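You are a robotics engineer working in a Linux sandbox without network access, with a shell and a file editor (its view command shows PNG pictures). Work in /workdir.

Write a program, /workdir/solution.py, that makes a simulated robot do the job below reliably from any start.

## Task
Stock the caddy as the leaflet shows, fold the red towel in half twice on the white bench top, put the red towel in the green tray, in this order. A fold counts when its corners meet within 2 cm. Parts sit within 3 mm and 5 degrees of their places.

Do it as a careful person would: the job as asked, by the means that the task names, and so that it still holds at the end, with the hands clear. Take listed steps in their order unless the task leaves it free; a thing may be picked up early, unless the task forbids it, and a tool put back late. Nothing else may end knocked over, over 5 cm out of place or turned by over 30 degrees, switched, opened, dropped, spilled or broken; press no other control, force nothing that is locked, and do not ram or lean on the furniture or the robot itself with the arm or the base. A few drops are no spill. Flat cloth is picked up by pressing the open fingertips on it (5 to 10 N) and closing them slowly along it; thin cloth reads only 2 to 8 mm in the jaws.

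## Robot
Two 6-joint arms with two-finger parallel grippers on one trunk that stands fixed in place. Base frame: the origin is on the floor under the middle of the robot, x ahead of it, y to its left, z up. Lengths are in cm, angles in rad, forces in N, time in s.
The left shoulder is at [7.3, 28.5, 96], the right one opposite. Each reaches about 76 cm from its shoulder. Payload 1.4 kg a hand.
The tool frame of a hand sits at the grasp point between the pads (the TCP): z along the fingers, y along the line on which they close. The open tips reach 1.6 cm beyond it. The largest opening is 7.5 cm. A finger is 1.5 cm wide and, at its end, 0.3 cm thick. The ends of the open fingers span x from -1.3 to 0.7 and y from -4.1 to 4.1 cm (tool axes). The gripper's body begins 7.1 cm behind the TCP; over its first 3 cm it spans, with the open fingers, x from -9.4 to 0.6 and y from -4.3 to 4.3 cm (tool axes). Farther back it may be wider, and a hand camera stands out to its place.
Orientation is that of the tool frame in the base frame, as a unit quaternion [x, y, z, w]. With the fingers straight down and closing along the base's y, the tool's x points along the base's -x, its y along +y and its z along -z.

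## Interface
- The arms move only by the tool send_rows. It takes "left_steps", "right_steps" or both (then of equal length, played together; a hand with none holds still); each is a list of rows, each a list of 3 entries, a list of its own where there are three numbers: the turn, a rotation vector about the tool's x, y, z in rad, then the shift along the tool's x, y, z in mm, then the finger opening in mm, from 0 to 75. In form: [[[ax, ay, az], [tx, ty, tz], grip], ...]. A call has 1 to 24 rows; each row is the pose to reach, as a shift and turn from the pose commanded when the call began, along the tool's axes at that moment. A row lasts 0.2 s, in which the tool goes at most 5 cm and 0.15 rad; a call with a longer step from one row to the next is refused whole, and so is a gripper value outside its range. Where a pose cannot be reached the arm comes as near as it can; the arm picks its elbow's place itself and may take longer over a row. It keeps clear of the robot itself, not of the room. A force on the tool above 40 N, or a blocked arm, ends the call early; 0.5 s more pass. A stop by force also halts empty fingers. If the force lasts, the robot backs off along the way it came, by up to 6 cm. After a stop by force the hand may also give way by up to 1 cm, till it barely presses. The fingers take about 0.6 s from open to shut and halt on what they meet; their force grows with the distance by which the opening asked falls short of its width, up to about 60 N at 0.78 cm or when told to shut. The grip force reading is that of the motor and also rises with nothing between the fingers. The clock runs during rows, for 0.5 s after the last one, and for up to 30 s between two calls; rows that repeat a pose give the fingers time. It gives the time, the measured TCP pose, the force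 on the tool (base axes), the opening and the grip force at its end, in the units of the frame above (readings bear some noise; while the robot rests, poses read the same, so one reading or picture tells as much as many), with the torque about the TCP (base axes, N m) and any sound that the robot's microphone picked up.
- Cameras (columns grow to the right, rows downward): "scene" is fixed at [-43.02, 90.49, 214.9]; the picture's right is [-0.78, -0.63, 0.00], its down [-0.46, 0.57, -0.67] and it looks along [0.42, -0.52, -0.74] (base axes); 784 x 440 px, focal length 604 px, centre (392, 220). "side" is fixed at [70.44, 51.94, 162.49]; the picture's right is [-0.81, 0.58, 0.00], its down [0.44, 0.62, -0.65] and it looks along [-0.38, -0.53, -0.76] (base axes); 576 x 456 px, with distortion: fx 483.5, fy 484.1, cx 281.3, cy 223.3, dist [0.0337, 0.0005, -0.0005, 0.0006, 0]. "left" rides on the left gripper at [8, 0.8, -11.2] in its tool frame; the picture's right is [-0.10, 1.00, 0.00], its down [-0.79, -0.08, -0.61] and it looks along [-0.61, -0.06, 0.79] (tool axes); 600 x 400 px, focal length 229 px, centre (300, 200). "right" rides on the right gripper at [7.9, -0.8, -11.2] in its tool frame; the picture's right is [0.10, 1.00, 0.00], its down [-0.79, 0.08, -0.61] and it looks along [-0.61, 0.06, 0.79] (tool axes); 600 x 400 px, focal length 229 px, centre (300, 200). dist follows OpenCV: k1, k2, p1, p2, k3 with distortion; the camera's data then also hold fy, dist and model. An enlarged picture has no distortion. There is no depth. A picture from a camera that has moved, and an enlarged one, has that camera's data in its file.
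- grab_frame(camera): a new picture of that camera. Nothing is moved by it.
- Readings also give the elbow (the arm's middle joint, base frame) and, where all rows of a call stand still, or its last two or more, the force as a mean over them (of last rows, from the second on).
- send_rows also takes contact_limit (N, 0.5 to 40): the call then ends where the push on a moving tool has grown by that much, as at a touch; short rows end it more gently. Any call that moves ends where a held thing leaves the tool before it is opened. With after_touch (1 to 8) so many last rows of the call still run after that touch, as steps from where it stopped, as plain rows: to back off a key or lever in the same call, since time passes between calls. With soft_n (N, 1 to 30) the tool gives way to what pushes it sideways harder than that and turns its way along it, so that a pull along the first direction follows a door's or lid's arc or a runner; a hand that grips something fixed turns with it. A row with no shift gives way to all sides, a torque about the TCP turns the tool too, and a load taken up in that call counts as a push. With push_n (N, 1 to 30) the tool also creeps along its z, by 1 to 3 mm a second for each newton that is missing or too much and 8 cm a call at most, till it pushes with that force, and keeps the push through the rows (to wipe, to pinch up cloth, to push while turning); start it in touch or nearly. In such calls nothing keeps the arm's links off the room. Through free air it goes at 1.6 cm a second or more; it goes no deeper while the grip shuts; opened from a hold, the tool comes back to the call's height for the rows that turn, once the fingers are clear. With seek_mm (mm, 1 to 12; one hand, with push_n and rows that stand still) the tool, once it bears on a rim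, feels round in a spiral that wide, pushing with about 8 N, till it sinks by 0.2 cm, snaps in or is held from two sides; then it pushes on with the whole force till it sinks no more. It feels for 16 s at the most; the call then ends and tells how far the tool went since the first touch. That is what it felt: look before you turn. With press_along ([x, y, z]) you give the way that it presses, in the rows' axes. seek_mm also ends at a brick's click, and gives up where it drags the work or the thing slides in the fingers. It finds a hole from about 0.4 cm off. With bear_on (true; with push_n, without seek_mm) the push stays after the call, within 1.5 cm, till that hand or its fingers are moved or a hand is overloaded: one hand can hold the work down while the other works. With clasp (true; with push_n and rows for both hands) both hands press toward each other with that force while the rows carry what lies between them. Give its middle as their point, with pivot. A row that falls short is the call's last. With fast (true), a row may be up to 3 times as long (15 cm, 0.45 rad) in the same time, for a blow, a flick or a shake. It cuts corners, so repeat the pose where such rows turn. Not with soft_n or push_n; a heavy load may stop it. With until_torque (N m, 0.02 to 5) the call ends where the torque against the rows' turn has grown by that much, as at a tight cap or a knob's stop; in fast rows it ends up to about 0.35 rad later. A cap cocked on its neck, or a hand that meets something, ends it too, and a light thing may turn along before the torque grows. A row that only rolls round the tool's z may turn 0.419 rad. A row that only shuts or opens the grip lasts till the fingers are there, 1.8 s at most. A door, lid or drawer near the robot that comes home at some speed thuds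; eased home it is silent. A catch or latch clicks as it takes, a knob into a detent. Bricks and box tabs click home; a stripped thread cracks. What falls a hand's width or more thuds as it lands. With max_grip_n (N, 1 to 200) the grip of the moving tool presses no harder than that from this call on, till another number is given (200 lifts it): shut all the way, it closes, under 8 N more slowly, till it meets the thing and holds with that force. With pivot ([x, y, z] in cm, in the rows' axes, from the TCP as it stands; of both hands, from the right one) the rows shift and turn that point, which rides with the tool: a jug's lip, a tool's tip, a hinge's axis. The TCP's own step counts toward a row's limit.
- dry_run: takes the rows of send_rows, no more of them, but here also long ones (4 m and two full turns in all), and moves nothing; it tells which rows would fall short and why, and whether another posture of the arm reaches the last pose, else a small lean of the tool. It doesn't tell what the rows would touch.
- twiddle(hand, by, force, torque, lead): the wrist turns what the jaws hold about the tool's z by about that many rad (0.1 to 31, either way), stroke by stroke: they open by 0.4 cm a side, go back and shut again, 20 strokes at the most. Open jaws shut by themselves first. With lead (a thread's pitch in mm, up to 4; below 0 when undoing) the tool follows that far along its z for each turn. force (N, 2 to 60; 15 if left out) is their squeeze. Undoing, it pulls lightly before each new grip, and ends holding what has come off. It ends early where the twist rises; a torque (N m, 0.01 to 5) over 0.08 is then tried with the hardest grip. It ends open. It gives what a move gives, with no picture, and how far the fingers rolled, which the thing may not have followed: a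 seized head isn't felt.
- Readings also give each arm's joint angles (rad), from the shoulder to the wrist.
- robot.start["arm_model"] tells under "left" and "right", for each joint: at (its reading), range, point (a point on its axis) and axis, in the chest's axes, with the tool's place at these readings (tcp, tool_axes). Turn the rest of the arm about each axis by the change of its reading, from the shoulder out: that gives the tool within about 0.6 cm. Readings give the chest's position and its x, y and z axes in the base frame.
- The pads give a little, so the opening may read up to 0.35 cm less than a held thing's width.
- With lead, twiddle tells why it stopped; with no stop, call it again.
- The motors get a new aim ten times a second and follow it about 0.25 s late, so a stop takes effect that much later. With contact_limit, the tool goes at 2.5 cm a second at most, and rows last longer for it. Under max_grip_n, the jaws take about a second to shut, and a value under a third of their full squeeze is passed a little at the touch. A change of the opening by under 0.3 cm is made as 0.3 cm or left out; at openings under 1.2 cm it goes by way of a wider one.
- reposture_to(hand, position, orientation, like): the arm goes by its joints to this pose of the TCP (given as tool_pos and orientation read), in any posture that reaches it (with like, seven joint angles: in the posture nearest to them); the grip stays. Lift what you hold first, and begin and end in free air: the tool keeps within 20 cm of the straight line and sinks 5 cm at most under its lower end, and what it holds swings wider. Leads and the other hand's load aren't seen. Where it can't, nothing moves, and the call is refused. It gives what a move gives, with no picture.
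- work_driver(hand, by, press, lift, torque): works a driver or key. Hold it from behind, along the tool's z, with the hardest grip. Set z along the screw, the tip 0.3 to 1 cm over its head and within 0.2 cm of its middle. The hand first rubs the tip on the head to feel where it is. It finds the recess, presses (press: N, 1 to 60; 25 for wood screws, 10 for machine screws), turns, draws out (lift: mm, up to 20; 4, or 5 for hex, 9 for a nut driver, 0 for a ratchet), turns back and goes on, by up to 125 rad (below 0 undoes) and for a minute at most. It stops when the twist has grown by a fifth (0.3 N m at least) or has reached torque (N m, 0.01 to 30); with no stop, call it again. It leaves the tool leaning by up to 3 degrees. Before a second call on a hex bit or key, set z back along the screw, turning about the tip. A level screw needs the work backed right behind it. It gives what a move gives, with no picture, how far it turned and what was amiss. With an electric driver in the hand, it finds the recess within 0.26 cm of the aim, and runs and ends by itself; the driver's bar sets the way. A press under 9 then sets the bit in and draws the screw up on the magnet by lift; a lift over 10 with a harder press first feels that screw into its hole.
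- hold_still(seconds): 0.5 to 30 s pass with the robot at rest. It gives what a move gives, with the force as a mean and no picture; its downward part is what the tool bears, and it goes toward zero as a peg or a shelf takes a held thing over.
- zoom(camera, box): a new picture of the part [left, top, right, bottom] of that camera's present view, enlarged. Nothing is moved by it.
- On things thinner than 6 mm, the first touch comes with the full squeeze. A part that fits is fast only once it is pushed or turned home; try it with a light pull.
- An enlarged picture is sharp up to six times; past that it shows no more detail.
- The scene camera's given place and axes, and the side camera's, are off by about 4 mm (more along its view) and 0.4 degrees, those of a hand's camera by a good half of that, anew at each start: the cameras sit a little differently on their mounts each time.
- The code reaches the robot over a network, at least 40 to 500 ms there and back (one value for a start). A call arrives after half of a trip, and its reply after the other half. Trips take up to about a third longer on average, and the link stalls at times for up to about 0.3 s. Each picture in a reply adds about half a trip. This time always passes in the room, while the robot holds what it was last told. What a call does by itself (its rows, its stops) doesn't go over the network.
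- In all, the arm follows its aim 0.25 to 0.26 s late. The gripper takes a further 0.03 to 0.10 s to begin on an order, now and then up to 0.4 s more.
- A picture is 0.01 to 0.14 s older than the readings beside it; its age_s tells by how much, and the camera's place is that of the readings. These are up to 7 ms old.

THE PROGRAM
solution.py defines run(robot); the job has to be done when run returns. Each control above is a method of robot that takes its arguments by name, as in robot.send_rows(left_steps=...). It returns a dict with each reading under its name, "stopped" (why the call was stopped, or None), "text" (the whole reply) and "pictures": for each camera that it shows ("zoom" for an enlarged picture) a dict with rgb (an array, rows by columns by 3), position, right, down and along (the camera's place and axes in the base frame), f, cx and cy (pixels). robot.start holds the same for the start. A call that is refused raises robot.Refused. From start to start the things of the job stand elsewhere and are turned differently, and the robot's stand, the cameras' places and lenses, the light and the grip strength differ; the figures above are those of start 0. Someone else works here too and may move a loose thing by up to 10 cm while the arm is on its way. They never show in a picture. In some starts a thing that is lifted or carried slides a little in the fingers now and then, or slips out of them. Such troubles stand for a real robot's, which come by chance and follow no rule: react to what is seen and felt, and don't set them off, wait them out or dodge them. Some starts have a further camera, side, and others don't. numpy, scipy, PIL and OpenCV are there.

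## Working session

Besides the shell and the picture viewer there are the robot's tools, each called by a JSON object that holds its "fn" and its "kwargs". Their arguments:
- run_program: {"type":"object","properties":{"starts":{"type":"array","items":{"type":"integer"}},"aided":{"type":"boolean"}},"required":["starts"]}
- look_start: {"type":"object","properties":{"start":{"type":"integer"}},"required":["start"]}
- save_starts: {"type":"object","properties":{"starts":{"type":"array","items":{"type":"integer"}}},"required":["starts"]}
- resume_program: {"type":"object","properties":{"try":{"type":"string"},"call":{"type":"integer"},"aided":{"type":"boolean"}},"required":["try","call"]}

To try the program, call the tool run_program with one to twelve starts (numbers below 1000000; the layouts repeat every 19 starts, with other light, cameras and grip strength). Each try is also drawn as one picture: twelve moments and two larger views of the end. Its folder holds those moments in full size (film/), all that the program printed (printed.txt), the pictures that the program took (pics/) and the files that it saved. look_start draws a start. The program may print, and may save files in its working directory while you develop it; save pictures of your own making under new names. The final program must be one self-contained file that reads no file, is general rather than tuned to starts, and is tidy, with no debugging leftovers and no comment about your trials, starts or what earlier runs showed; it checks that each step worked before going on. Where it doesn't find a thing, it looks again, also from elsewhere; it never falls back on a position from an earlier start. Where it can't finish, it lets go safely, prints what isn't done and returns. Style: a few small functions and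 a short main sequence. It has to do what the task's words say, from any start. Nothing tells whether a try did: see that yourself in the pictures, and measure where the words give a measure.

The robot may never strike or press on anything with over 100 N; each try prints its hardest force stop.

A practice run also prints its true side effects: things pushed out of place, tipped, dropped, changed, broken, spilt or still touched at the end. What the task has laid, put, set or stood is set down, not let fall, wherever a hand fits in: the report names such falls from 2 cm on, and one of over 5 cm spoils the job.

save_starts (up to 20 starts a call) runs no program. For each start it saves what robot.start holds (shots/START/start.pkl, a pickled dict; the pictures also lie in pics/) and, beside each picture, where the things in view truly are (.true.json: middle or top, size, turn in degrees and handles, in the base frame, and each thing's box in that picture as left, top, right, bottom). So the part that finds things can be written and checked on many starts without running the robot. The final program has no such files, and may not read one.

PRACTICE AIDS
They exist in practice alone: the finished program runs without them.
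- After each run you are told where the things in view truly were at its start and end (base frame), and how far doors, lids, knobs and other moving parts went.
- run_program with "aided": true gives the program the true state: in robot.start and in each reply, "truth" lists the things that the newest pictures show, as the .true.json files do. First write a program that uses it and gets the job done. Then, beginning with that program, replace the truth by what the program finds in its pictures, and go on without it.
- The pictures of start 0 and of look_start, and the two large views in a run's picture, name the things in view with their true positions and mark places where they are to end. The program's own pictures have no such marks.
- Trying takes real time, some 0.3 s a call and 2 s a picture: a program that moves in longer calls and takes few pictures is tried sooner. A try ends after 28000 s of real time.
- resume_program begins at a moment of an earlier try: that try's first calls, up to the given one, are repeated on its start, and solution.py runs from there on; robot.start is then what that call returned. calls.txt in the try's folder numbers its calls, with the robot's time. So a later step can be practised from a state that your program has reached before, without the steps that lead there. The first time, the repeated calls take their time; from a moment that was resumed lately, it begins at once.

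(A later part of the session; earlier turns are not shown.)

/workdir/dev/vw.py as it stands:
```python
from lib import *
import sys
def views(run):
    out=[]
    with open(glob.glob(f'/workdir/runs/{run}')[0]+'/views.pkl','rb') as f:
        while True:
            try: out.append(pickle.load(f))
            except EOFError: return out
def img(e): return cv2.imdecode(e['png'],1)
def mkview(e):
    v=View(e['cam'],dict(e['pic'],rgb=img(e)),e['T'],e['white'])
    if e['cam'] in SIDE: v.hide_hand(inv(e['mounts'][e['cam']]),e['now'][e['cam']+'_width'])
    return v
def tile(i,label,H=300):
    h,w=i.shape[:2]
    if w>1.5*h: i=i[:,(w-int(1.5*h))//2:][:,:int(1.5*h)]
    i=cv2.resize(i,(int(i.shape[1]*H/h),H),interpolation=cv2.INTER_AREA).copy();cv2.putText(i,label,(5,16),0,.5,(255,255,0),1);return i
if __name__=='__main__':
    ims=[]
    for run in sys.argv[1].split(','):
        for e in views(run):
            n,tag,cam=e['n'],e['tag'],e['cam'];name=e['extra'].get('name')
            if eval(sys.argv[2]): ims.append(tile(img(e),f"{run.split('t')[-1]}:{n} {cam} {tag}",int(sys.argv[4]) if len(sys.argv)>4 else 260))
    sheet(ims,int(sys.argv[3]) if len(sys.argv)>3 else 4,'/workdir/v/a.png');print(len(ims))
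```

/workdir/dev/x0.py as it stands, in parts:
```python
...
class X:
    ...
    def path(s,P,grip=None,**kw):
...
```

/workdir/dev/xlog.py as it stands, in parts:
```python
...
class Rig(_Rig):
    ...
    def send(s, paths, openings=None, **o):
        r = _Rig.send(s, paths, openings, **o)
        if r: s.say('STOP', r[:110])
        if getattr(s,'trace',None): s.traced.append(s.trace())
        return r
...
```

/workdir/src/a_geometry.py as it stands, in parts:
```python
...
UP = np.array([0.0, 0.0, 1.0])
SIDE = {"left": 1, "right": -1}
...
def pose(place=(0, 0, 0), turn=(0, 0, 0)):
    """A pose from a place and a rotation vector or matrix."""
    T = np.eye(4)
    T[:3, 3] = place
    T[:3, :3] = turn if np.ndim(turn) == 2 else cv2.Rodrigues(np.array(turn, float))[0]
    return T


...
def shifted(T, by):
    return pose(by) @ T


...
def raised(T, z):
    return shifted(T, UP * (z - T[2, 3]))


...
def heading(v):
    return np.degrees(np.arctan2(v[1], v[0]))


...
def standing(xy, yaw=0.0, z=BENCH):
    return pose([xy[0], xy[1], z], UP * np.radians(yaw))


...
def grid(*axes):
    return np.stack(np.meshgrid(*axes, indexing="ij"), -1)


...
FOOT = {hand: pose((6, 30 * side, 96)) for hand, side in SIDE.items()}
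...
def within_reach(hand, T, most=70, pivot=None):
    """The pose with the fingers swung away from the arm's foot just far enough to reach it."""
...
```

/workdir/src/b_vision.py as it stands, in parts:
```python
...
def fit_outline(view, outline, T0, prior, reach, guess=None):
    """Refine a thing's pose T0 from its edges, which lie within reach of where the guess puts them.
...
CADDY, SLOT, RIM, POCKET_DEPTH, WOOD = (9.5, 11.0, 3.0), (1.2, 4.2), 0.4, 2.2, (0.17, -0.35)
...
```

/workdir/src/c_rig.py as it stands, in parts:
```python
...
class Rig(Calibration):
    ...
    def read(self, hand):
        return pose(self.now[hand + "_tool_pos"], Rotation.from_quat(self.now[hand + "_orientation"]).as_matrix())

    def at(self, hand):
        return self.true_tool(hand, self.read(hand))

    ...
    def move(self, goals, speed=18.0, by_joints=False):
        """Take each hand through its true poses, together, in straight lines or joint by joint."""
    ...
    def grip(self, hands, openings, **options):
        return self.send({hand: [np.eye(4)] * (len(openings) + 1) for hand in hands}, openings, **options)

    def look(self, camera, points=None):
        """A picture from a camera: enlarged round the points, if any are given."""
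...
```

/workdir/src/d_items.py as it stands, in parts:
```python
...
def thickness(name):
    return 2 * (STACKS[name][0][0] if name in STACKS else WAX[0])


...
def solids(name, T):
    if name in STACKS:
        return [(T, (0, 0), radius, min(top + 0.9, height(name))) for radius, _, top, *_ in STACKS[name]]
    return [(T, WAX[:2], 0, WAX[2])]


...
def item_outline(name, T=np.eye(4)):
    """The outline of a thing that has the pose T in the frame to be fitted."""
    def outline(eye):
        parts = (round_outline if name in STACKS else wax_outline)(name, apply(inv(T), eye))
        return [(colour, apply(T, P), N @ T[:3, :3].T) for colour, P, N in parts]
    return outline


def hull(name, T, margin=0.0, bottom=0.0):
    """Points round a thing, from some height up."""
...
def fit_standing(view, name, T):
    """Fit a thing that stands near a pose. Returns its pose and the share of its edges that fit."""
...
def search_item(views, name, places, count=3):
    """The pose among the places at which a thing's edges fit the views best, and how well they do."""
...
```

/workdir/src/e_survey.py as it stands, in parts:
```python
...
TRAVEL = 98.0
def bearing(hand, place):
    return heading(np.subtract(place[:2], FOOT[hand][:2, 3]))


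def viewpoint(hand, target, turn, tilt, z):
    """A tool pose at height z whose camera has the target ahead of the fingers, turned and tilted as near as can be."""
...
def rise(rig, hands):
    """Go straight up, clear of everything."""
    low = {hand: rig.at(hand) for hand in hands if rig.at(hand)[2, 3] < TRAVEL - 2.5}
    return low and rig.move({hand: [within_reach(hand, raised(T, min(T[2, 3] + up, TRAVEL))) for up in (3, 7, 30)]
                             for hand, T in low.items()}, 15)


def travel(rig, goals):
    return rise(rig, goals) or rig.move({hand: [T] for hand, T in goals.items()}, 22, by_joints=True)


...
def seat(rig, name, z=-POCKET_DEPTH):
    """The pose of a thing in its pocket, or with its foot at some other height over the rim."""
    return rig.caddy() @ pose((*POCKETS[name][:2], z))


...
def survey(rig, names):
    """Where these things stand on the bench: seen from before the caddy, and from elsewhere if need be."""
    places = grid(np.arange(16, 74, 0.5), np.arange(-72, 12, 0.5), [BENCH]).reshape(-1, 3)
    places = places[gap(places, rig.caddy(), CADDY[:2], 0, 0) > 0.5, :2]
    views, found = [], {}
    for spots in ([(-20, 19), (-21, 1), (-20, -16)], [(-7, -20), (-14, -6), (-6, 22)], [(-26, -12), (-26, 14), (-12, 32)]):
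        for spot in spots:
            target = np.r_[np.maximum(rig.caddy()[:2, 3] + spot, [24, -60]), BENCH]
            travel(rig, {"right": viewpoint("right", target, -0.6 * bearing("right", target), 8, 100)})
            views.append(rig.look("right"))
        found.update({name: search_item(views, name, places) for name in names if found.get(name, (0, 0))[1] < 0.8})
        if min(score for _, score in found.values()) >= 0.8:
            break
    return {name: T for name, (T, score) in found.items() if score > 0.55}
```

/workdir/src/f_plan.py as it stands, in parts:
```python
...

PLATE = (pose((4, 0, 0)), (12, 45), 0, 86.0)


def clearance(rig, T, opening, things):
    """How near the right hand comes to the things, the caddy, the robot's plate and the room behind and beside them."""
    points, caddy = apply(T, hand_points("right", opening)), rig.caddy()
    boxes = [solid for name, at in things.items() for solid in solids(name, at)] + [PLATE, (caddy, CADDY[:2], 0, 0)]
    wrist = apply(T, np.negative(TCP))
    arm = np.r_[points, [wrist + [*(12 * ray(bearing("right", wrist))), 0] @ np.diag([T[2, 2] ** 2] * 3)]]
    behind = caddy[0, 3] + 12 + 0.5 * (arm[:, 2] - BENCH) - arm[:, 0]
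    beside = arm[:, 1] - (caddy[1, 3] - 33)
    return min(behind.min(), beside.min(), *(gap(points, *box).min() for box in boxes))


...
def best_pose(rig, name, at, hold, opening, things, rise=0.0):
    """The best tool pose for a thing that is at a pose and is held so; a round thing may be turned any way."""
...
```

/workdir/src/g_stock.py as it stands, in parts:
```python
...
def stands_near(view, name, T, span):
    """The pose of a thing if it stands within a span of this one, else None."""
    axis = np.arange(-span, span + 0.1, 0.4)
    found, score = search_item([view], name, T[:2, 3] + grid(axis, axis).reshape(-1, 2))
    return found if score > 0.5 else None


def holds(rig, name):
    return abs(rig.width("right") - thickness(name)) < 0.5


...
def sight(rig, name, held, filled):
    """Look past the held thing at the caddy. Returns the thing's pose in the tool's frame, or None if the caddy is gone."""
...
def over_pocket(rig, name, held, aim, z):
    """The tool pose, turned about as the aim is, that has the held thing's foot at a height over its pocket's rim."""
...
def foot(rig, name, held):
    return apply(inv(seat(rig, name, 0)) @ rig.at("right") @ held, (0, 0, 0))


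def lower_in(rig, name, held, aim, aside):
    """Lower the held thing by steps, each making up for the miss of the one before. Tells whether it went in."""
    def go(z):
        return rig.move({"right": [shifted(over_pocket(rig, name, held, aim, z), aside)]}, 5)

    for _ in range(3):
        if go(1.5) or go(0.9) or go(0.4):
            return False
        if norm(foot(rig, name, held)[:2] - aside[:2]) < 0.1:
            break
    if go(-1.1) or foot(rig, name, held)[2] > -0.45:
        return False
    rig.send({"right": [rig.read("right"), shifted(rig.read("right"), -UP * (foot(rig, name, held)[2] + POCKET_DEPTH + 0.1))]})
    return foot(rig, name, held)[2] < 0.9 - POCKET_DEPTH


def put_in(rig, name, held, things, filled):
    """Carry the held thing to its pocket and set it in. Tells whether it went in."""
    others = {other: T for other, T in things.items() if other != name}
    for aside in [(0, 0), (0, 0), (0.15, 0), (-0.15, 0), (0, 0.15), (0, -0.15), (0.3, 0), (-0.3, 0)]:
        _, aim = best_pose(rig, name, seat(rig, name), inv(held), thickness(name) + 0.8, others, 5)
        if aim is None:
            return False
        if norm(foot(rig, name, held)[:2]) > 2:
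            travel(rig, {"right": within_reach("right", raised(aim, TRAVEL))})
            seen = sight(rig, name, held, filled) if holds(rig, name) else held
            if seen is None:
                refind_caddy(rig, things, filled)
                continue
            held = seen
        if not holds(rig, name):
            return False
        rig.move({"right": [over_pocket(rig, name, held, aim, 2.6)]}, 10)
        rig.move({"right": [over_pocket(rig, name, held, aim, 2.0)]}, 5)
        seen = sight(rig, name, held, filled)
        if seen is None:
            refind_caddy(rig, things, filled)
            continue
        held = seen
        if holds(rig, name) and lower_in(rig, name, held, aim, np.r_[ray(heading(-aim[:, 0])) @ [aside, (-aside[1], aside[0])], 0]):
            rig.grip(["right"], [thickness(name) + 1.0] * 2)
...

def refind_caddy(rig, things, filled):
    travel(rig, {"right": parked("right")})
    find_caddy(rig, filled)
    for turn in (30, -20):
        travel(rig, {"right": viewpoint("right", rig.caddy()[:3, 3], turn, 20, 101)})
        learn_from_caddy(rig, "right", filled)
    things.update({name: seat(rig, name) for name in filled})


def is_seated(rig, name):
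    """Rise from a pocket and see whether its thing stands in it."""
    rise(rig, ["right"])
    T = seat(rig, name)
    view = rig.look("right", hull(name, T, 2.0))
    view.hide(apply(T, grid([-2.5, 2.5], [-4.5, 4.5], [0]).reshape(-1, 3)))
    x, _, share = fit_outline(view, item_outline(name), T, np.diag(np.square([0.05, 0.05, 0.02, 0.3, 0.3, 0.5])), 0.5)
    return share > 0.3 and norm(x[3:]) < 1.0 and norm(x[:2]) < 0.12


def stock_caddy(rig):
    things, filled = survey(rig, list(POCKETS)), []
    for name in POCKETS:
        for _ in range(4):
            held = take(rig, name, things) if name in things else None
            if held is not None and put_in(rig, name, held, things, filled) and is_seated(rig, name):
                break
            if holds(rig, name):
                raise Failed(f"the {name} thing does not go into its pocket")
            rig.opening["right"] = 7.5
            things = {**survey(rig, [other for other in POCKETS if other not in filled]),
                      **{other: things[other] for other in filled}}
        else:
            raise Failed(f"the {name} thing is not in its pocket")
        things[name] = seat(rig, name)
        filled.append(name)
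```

```bash
cd /workdir/dev; cat > /tmp/a.py <<'E'
import sys;sys.path.insert(0,'/workdir/dev')
from vw import *
for e in views('006_start1'):
    name=e['extra'].get('name')
    if e['tag']=='take' and name=='grey' or (e['tag']=='seated' and name=='horn'):
        print(e['n'],e['tag'],[(t['name'],t['centre'],t['yaw'],t['tilt']) for t in e['truth'] if 'wax' in t['name'] or 'horn' in t['name']],e['extra']['things']['grey'][:2,3])
E
python3 /tmp/a.py; grep -n "horn" -A5 ../runs/006_start1/log.txt | cut -c1-200 | sed -n 6,16p; python3 vw.py 006_start1 "(tag=='seated' and name=='horn') or (tag=='take' and name=='grey')" 4 300
```

```text
34 seated [('signal horn', [54.1, -18.6, 81.0], 42.0, 0), ('lesson wax block', [27.1, -26.3, 76.7], 146.0, 0), ('lesson wax block', [41.7, -40.7, 76.7], 179.0, 0)] [ 25.4  -26.88]
35 take [('signal horn', [54.1, -18.6, 81.0], 42.0, 0), ('lesson wax block', [27.1, -26.3, 76.7], 146.0, 0), ('lesson wax block', [41.7, -40.7, 76.7], 179.0, 0)] [ 25.4  -26.88]
39 take [('signal horn', [54.1, -18.6, 81.0], 42.0, 0), ('lesson wax block', [27.1, -26.3, 76.7], 146.0, 0), ('lesson wax block', [41.7, -40.7, 76.7], 179.0, 0)] [ 40.3  -40.81]
7-[108 162 p26]   seated True (array([-0.1 ,  0.  , -2.25]), 0)
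--
13:[158 227 p31] take horn True 3.91 36.6 moved [-0.02 -0.08] tilt 21
14-[163 236 p32]   sight  foot [-0.21 -0.04 14.38] dheld [0.01 0.22 0.28] 1.7 err [ 0.07 -0.18  0.43] tilt 1.2 2
15-[167 243 p33]   sight  foot [0.59 0.49 1.85] dheld [-0.48 -0.18  0.33] 3.1 err [ 0.15 -0.04 -0.21] tilt 3.3 2
16-[180 265 p33]   lower False [-0.15 -0.06  1.17] [ 0.03 -0.02  1.33] [0.38 0.02 1.03] [-0.04  0.11 -0.49] [ 0.1   0.08 -0.62] 11 true (array([-0.1 ,  0.1 , -0.15]), 6)
17-[184 272 p34]   sight  foot [-0.05 -0.08  2.23] dheld [ 0.09  0.06 -0.07] 0.9 err [ 0.12 -0.09 -0.12] tilt 1.0 6
18-[190 285 p34]   lower True [ 0.01 -0.05  1.48] [0.15 0.   1.27] [0.07 0.01 0.68] [ 0.19  0.16 -0.79] [ 0.21  0.19 -2.37] 5 true (array([-0.  ,  0.3 , -2.05]), 4)
3
```

View /workdir/v/a.png

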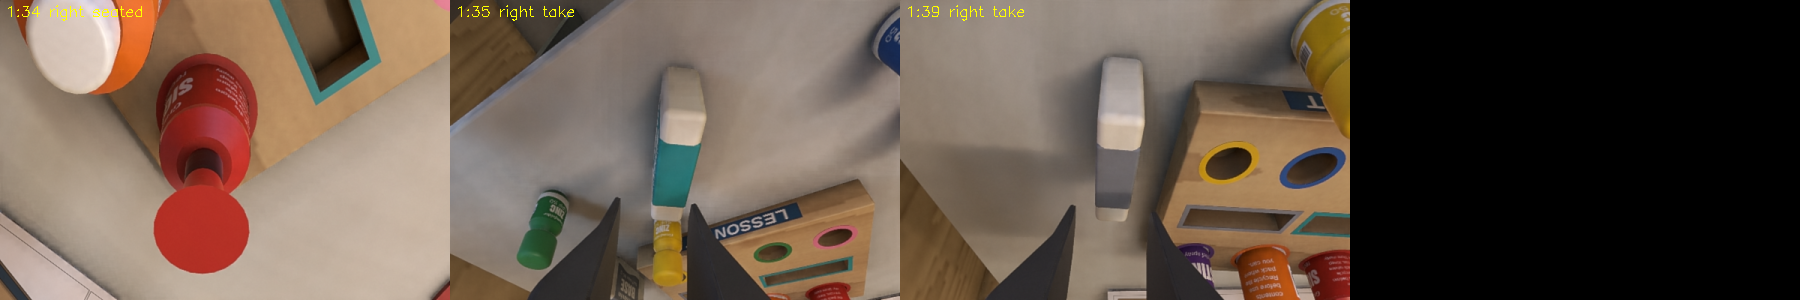

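```bash
cd /workdir; python3 - <<'E'
import re
def sub(f,a,b):
    s=open(f).read();assert s.count(a)==1,(f,a,s.count(a));open(f,'w').write(s.replace(a,b))
sub('src/e_survey.py','''        found.update({name: search_item(views, name, places) for name in names if found.get(name, (0, 0))[1] < 0.8})
''','''        for name in sorted(names, key=lambda name: name == "grey"):
            if found.get(name, (None, 0))[1] < 0.8:
                T, score = found[name] = search_item(views, name, places)
                places = places[norm(places - T[:2, 3], axis=1) > 3.5] if score >= 0.8 else places
''')
sub('src/f_plan.py','''PLATE = (pose((4, 0, 0)), (12, 45), 0, 86.0)
''','''PLATE = (pose((4, 0, 0)), (12, 45), 0, 86.0)
POST = {hand: (FOOT[hand], (0, 0), 7.0, 5.0) for hand in SIDE}
''')
sub('src/f_plan.py','''for solid in solids(name, at)] + [PLATE, (caddy, CADDY[:2], 0, 0)]''','''for solid in solids(name, at)]
    boxes += [PLATE, POST["right"], (caddy, CADDY[:2], 0, 0)]''')
sub('src/g_stock.py','''    axis = np.arange(-span, span + 0.1, 0.4)
    found, score = search_item([view], name, T[:2, 3] + grid(axis, axis).reshape(-1, 2))
    return found if score > 0.5 else None''','''    axis = np.arange(-span, span + 0.1, 0.4)
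    fits = fit_standing(view, name, T), search_item([view], name, T[:2, 3] + grid(axis, axis).reshape(-1, 2))
    found, score = max(fits, key=lambda fit: fit[1])
    return found if score > 0.5 else None''')
s=open('src/g_stock.py').read()
a=s.index('def lower_in');b=s.index('def refind_caddy')
s=s[:a]+'''def lower_in(rig, name, held, aim, aside):
    """Lower the held thing by steps, each making up for the miss of the one before. Tells whether it went in."""
    for z in (1.5, 0.9, 0.4, -0.3, -0.7, -0.9):
        if rig.move({"right": [shifted(over_pocket(rig, name, held, aim, z), aside)]}, 5):
            return False
        if foot(rig, name, held)[2] < -0.7:
            break
    left = foot(rig, name, held)[2] + POCKET_DEPTH
    if left > POCKET_DEPTH - 0.5:
        return False
    rig.send({"right": [rig.read("right"), shifted(rig.read("right"), -UP * (left + 0.1))]})
    return foot(rig, name, held)[2] < 0.9 - POCKET_DEPTH


def approach(rig, name, held, aim, filled):
    """Bring the held thing close over its pocket. Returns its pose in the tool's frame, or None if the caddy is gone."""
    if norm(foot(rig, name, held)[:2]) > 2:
        pocket = seat(rig, name, 0)[:3, 3]
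        turn = np.clip(heading(-aim[:, 0]) - bearing("right", pocket), -35, 35)
        travel(rig, {"right": viewpoint("right", pocket - [3, 0, 0], turn, 18, TRAVEL + 2)})
        held = sight(rig, name, held, filled) if holds(rig, name) else held
        if held is None or not holds(rig, name):
            return held
        travel(rig, {"right": within_reach("right", raised(over_pocket(rig, name, held, aim, 0), TRAVEL))})
    rig.move({"right": [over_pocket(rig, name, held, aim, 2.8)]}, 10)
    rig.move({"right": [over_pocket(rig, name, held, aim, 2.1)]}, 5)
    return sight(rig, name, held, filled)


def put_in(rig, name, held, things, filled):
    """Carry the held thing to its pocket and set it in. Tells whether it went in."""
    others = {other: T for other, T in things.items() if other != name}
    for aside in [(0, 0), (0, 0), (-0.15, 0), (0.15, 0), (0, 0.15), (0, -0.15), (-0.3, 0), (0.3, 0)]:
        _, aim = best_pose(rig, name, seat(rig, name), inv(held), thickness(name) + 0.8, others, 5)
        if aim is None or not holds(rig, name):
            return False
        seen = approach(rig, name, held, aim, filled)
        if seen is None:
            refind_caddy(rig, things, filled)
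            continue
        held = seen
        if holds(rig, name) and lower_in(rig, name, held, aim, standing((0, 0), heading(-aim[:, 0]))[:3, :2] @ aside):
            rig.grip(["right"], [thickness(name) + 1.0] * 2)
            return True
        rig.move({"right": [within_reach("right", shifted(rig.at("right"), UP * 4))]}, 8)
    return False


'''+s[b:]
a=s.index('def is_seated');b=s.index('def stock_caddy')
s=s[:a]+'''def is_seated(rig, name):
    """Rise from a pocket and see, from there or from beside it, whether its thing stands in it."""
    T, prior = seat(rig, name), np.diag(np.square([0.05, 0.05, 0.02, 0.3, 0.3, 0.5]))
    rise(rig, ["right"])
    for turn in (None, 30, -30):
        if turn:
            travel(rig, {"right": viewpoint("right", T[:3, 3], turn, 20, TRAVEL + 2)})
        x, _, share = fit_outline(rig.look("right", hull(name, T, 2.0)), item_outline(name), T, prior, 0.5)
        if share > 0.35 and norm(x[3:]) < 1.0 and norm(x[:2]) < 0.12:
            return True
    return False


'''+s[b:]
open('src/g_stock.py','w').write(s)
E
cat > /tmp/a.py <<'E'
import sys;sys.path.insert(0,'/workdir/dev')
from vw import *
for e in views('006_start1'):
    if e['tag']=='laid1': print(e['now']['text'])
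for e in views('006_start18'):
    if e['tag'] in('lift2','pinched right'): print(e['now']['text'][-900:],e['at']);
E
python3 /tmp/a.py | grep -v "force\|moment\|chest\|elbow" | cut -c1-300; cd runs; for s in 12 4 14 11; do echo "=== $s $(grep layout 006_start$s/log.txt | cut -d' ' -f6-13)"; sed -n '/\] start w/,$p' 006_start$s/log.txt | grep  "start w\|pinched right\|flat1\|\] fold1 w\|lift3\|STOP\|fold2 w" | sed 's/^\[[0-9]* [0-9]* p/[/; s/, /,/g; s/\],\[/ | /g' | cut -c1-150; done
```

```text
t: 481.2
left_tool_pos: [19.84, 30.15, 79.3]
left_orientation: [0.373, 0.925, -0.022, -0.072]
left_width: 0.25
left_joint angles: [0.159, 0.115, 0.0, 2.59, 0.586, 1.56, -0.609]
right_tool_pos: [26.0, -6.62, 77.03]
right_orientation: [-0.374, 0.927, 0.0, 0.008]
right_width: 0.37
right_joint angles: [0.855, 0.569, 0.0, 1.986, 0.571, 1.58, 0.089]
left joints allow a turn about the tool's z of: [0.873, -0.524]
right joints allow a turn about the tool's z of: [1.92, -1.571]
.8
left_tool_pos: [28.81, 21.09, 80.84]
left_orientation: [0.377, 0.924, -0.03, 0.057]
left_width: 0.38
left_joint angles: [0.398, 0.188, 0.0, 2.347, 0.492, 1.513, -0.372]
right_tool_pos: [31.64, 8.46, 96.28]
right_orientation: [0.169, 0.964, -0.045, 0.201]
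right_width: 0.0
right_joint angles: [1.042, 0.813, 0.0, 0.738, 1.532, 1.983, 1.377]
right hand out of reach, approached as far as the arm can: row 2 (row 2: joint 4 at its end (1 is at the shoulder); short by 0.6 cm and 0.0 rad)
right joints allow a turn about the tool's z of: [0.524, 0.0]
       [ 0.7 ,  0.71, -0.08, 21.54],
       [-0.1 , -0.01, -0.99, 80.59],
       [ 0.  ,  0.  ,  0.  ,  1.  ]]), 'right': array([[-0.86,  0.31,  0.4 , 31.49],
       [ 0.28,  0.95, -0.14,  8.79],
       [-0.42, -0.01, -0.91, 97.07],
       [ 0.  ,  0.  ,  0.  ,  1.  ]])}
t: 239.9
left_tool_pos: [25.96, 27.07, 83.66]
left_orientation: [-0.02, 1.0, 0.0, -0.003]
left_width: 0.0
left_joint angles: [0.112, 0.079, 0.0, 2.351, 0.716, 1.569, 0.154]
right_tool_pos: [37.65, 15.32, 82.94]
right_orientation: [-0.692, 0.701, 0.131, 0.114]
right_width: 0.0
right_joint angles: [0.939, 1.311, 0.0, 0.326, 1.234, 1.349, -0.588]
left joints allow a turn about the tool's z of: [2.443, -1.92]
right joints allow a turn about the tool's z of: [0.0, -1.396]
stops so far: 2, the hardest at 44 N {'left': array([[-1.  , -0.04, -0.03, 25.58],
       [-0.04,  1.  ,  0.01, 27.35],
       [ 0.03,  0.01, -1.  , 83.5 ],
       [ 0.  ,  0.  ,  0.  ,  1.  ]]), 'right': array([[ 0.02, -1.  ,  0.  , 37.75],
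       [-0.93, -0.02,  0.36, 15.88],
       [-0.36, -0.01, -0.93, 83.81],
       [ 0.  ,  0.  ,  0.  ,  1.  ]])}
t: 239.9
left_tool_pos: [25.96, 27.07, 83.66]
left_orientation: [-0.02, 1.0, 0.0, -0.003]
left_width: 0.0
left_joint angles: [0.112, 0.079, 0.0, 2.351, 0.716, 1.569, 0.154]
right_tool_pos: [37.65, 15.32, 82.94]
right_orientation: [-0.692, 0.701, 0.131, 0.114]
right_width: 0.0
right_joint angles: [0.939, 1.311, 0.0, 0.326, 1.234, 1.349, -0.588]
left joints allow a turn about the tool's z of: [2.443, -1.92]
right joints allow a turn about the tool's z of: [0.0, -1.396]
stops so far: 2, the hardest at 44 N {'left': array([[-1.  , -0.04, -0.03, 25.58],
       [-0.04,  1.  ,  0.01, 27.35],
       [ 0.03,  0.01, -1.  , 83.5 ],
       [ 0.  ,  0.  ,  0.  ,  1.  ]]), 'right': array([[ 0.02, -1.  ,  0.  , 37.75],
       [-0.93, -0.02,  0.36, 15.88],
       [-0.36, -0.01, -0.93, 83.81],
       [ 0.  ,  0.  ,  0.  ,  1.  ]])}
=== 12 {'in0': 1.4, 'p1': 'diag', 'f2': 'F1', 't': 'T3'}
[53] start w 7.5 7.5 [[37.0,19.7,74.3 | 50.4,14.5,74.5 | 58.7,3.3,76.4 | 31.5,-0.0,74.3]] 0.37 79.7 tips
[57] pinched right w 0.47 0.29 [[34.7,27.4,80.1 | 46.7,17.3,74.8 | 57.9,1.8,77.0 | 32.0,-0.6,76.2]] 0.42 80.9 tips [35.3 26.7 79.2] [32.7  0.4 75.6]
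[63] flat1 w 7.47 7.5 [[33.3,27.1,74.3 | 57.2,30.9,75.1 | 61.7,-9.8,74.3 | 33.2,-13.4,74.3]] 0.9 76.8 tips
[83] fold1 w 7.5 7.49 [[47.8,28.7,76.1 | 47.3,28.0,74.3 | 41.2,-9.9,74.3 | 41.5,-11.2,75.0]] 0.51 77.6 tips
[86] lift3 w 0.7 7.49 [[46.9,29.1,77.1 | 47.2,28.2,74.3 | 41.7,-9.1,74.3 | 42.1,-10.3,75.2]] 0.49 78.6 tips [53.9 25.3 75.5]
[93] fold2 w 7.5 7.49 [[40.5,-14.8,74.3 | 52.8,-3.9,79.7 | 41.5,-8.3,74.3 | 42.0,-9.4,75.0]] 0.26 81.1 tips
=== 4 {'in0': 1.4, 'p1': 'diag', 'f2': 'F1', 't': 'T4'}
[95] start w 7.5 7.5 [[33.3,6.7,74.3 | 47.7,7.5,74.3 | 59.2,2.6,76.8 | 36.3,-12.5,74.3]] 0.35 80.1 tips
[99] pinched right w 0.37 0.35 [[29.5,15.4,79.5 | 44.6,9.3,74.4 | 59.7,-0.1,77.0 | 35.8,-13.1,76.2]] 0.41 80.0 tips [30.7 14.6 79.4] [ 36.8 -11.4  76.
[105] flat1 w 7.5 7.5 [[27.2,21.6,74.3 | 56.2,23.2,74.7 | 56.7,-18.6,74.3 | 27.8,-19.3,74.3]] 0.99 75.0 tips
[107] STOP stopped in row 2 (right hand): the held thing left the tool; the commanded pose is now the measured one
[125] fold1 w 7.47 7.47 [[34.6,20.9,75.9 | 33.7,21.2,74.5 | 32.3,-18.7,74.3 | 33.5,-17.7,75.0]] 0.55 75.9 tips
[126] STOP stopped in row 8 (left hand): the held thing left the tool; the commanded pose is now the measured one
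[128] lift3 w 0.76 7.47 [[35.7,20.7,79.2 | 34.2,21.8,74.3 | 32.2,-18.5,74.3 | 33.7,-17.4,75.0]] 0.53 80.8 tips [40.9 18.  78.3]
[135] fold2 w 7.5 7.47 [[35.3,-22.0,74.3 | 43.2,-7.9,77.5 | 32.4,-17.8,74.3 | 33.7,-16.5,74.9]] 0.28 79.6 tips
=== 14 {'in0': 1.4, 'p1': 'hem', 'f2': 'F3', 't': 'T3'}
[53] start w 7.5 7.49 [[39.4,17.3,74.3 | 53.8,15.2,74.3 | 64.1,7.6,76.7 | 38.7,-1.4,74.3]] 0.34 79.6 tips
[57] pinched right w 0.47 0.31 [[34.9,26.6,79.7 | 49.2,18.3,74.4 | 63.9,4.2,76.8 | 38.8,-3.3,75.4]] 0.42 81.7 tips [36.1 25.8 79.3] [39.8 -1.4 75.7]
[63] flat1 w 7.5 7.5 [[32.8,27.4,74.3 | 59.1,31.0,74.6 | 63.9,-10.3,74.3 | 35.1,-11.8,77.3]] 0.97 77.3 tips
[65] STOP stopped in row 4 (left hand): the held thing left the tool; the commanded pose is now the measured one
[83] fold1 w 7.49 7.46 [[30.6,26.9,76.7 | 29.9,26.8,74.3 | 33.7,-12.3,74.4 | 32.1,-12.5,74.4]] 0.41 77.5 tips
[86] lift3 w 0.82 7.46 [[32.4,27.3,74.3 | 34.0,27.7,74.3 | 33.7,-11.7,74.5 | 32.2,-11.7,74.5]] 0.37 78.8 tips [37.3 26.4 75.9]
[93] fold2 w 7.5 7.46 [[33.4,-10.8,78.0 | 38.2,-7.8,78.6 | 33.5,-11.7,74.3 | 31.8,-11.8,74.3]] 0.19 81.4 tips
=== 11 {'in0': 1.8, 'p1': 'hem', 'f2': 'F4', 't': 'T6'}
[88] start w 7.52 7.52 [[33.2,9.0,74.3 | 47.9,10.5,74.3 | 59.9,5.7,76.2 | 37.0,-9.3,74.3]] 0.35 79.9 tips
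[92] pinched right w 0.4 0.36 [[29.6,18.3,80.7 | 45.5,11.9,74.5 | 60.1,3.3,76.8 | 36.5,-9.4,75.0]] 0.4 80.7 tips [30.7 17.3 79.1] [37.6 -8.1 75.9]
[98] flat1 w 7.48 7.48 [[28.1,21.4,75.2 | 57.1,22.5,74.6 | 57.1,-19.3,74.3 | 28.5,-17.5,74.3]] 0.96 77.0 tips
[118] fold1 w 7.52 7.44 [[29.3,20.6,76.6 | 30.1,21.0,74.3 | 22.4,-18.8,74.7 | 23.7,-18.3,74.9]] 0.46 78.4 tips
[121] lift3 w 0.72 7.44 [[28.5,20.3,78.2 | 29.5,20.3,76.7 | 22.0,-18.0,74.6 | 23.4,-17.7,74.9]] 0.44 78.6 tips [30.6 18.5 76.2]
[128] fold2 w 7.52 7.44 [[24.9,-24.3,74.6 | 23.4,-20.8,78.0 | 22.6,-17.9,74.4 | 23.7,-17.7,74.9]] 0.23 80.6 tips
```

```bash
cd /workdir/dev; python3 vw.py 006_start2,006_start4,006_start13,006_start1 "tag in('over left','pinched left','over right','pinched right')" 4 300
```

```text
16
```

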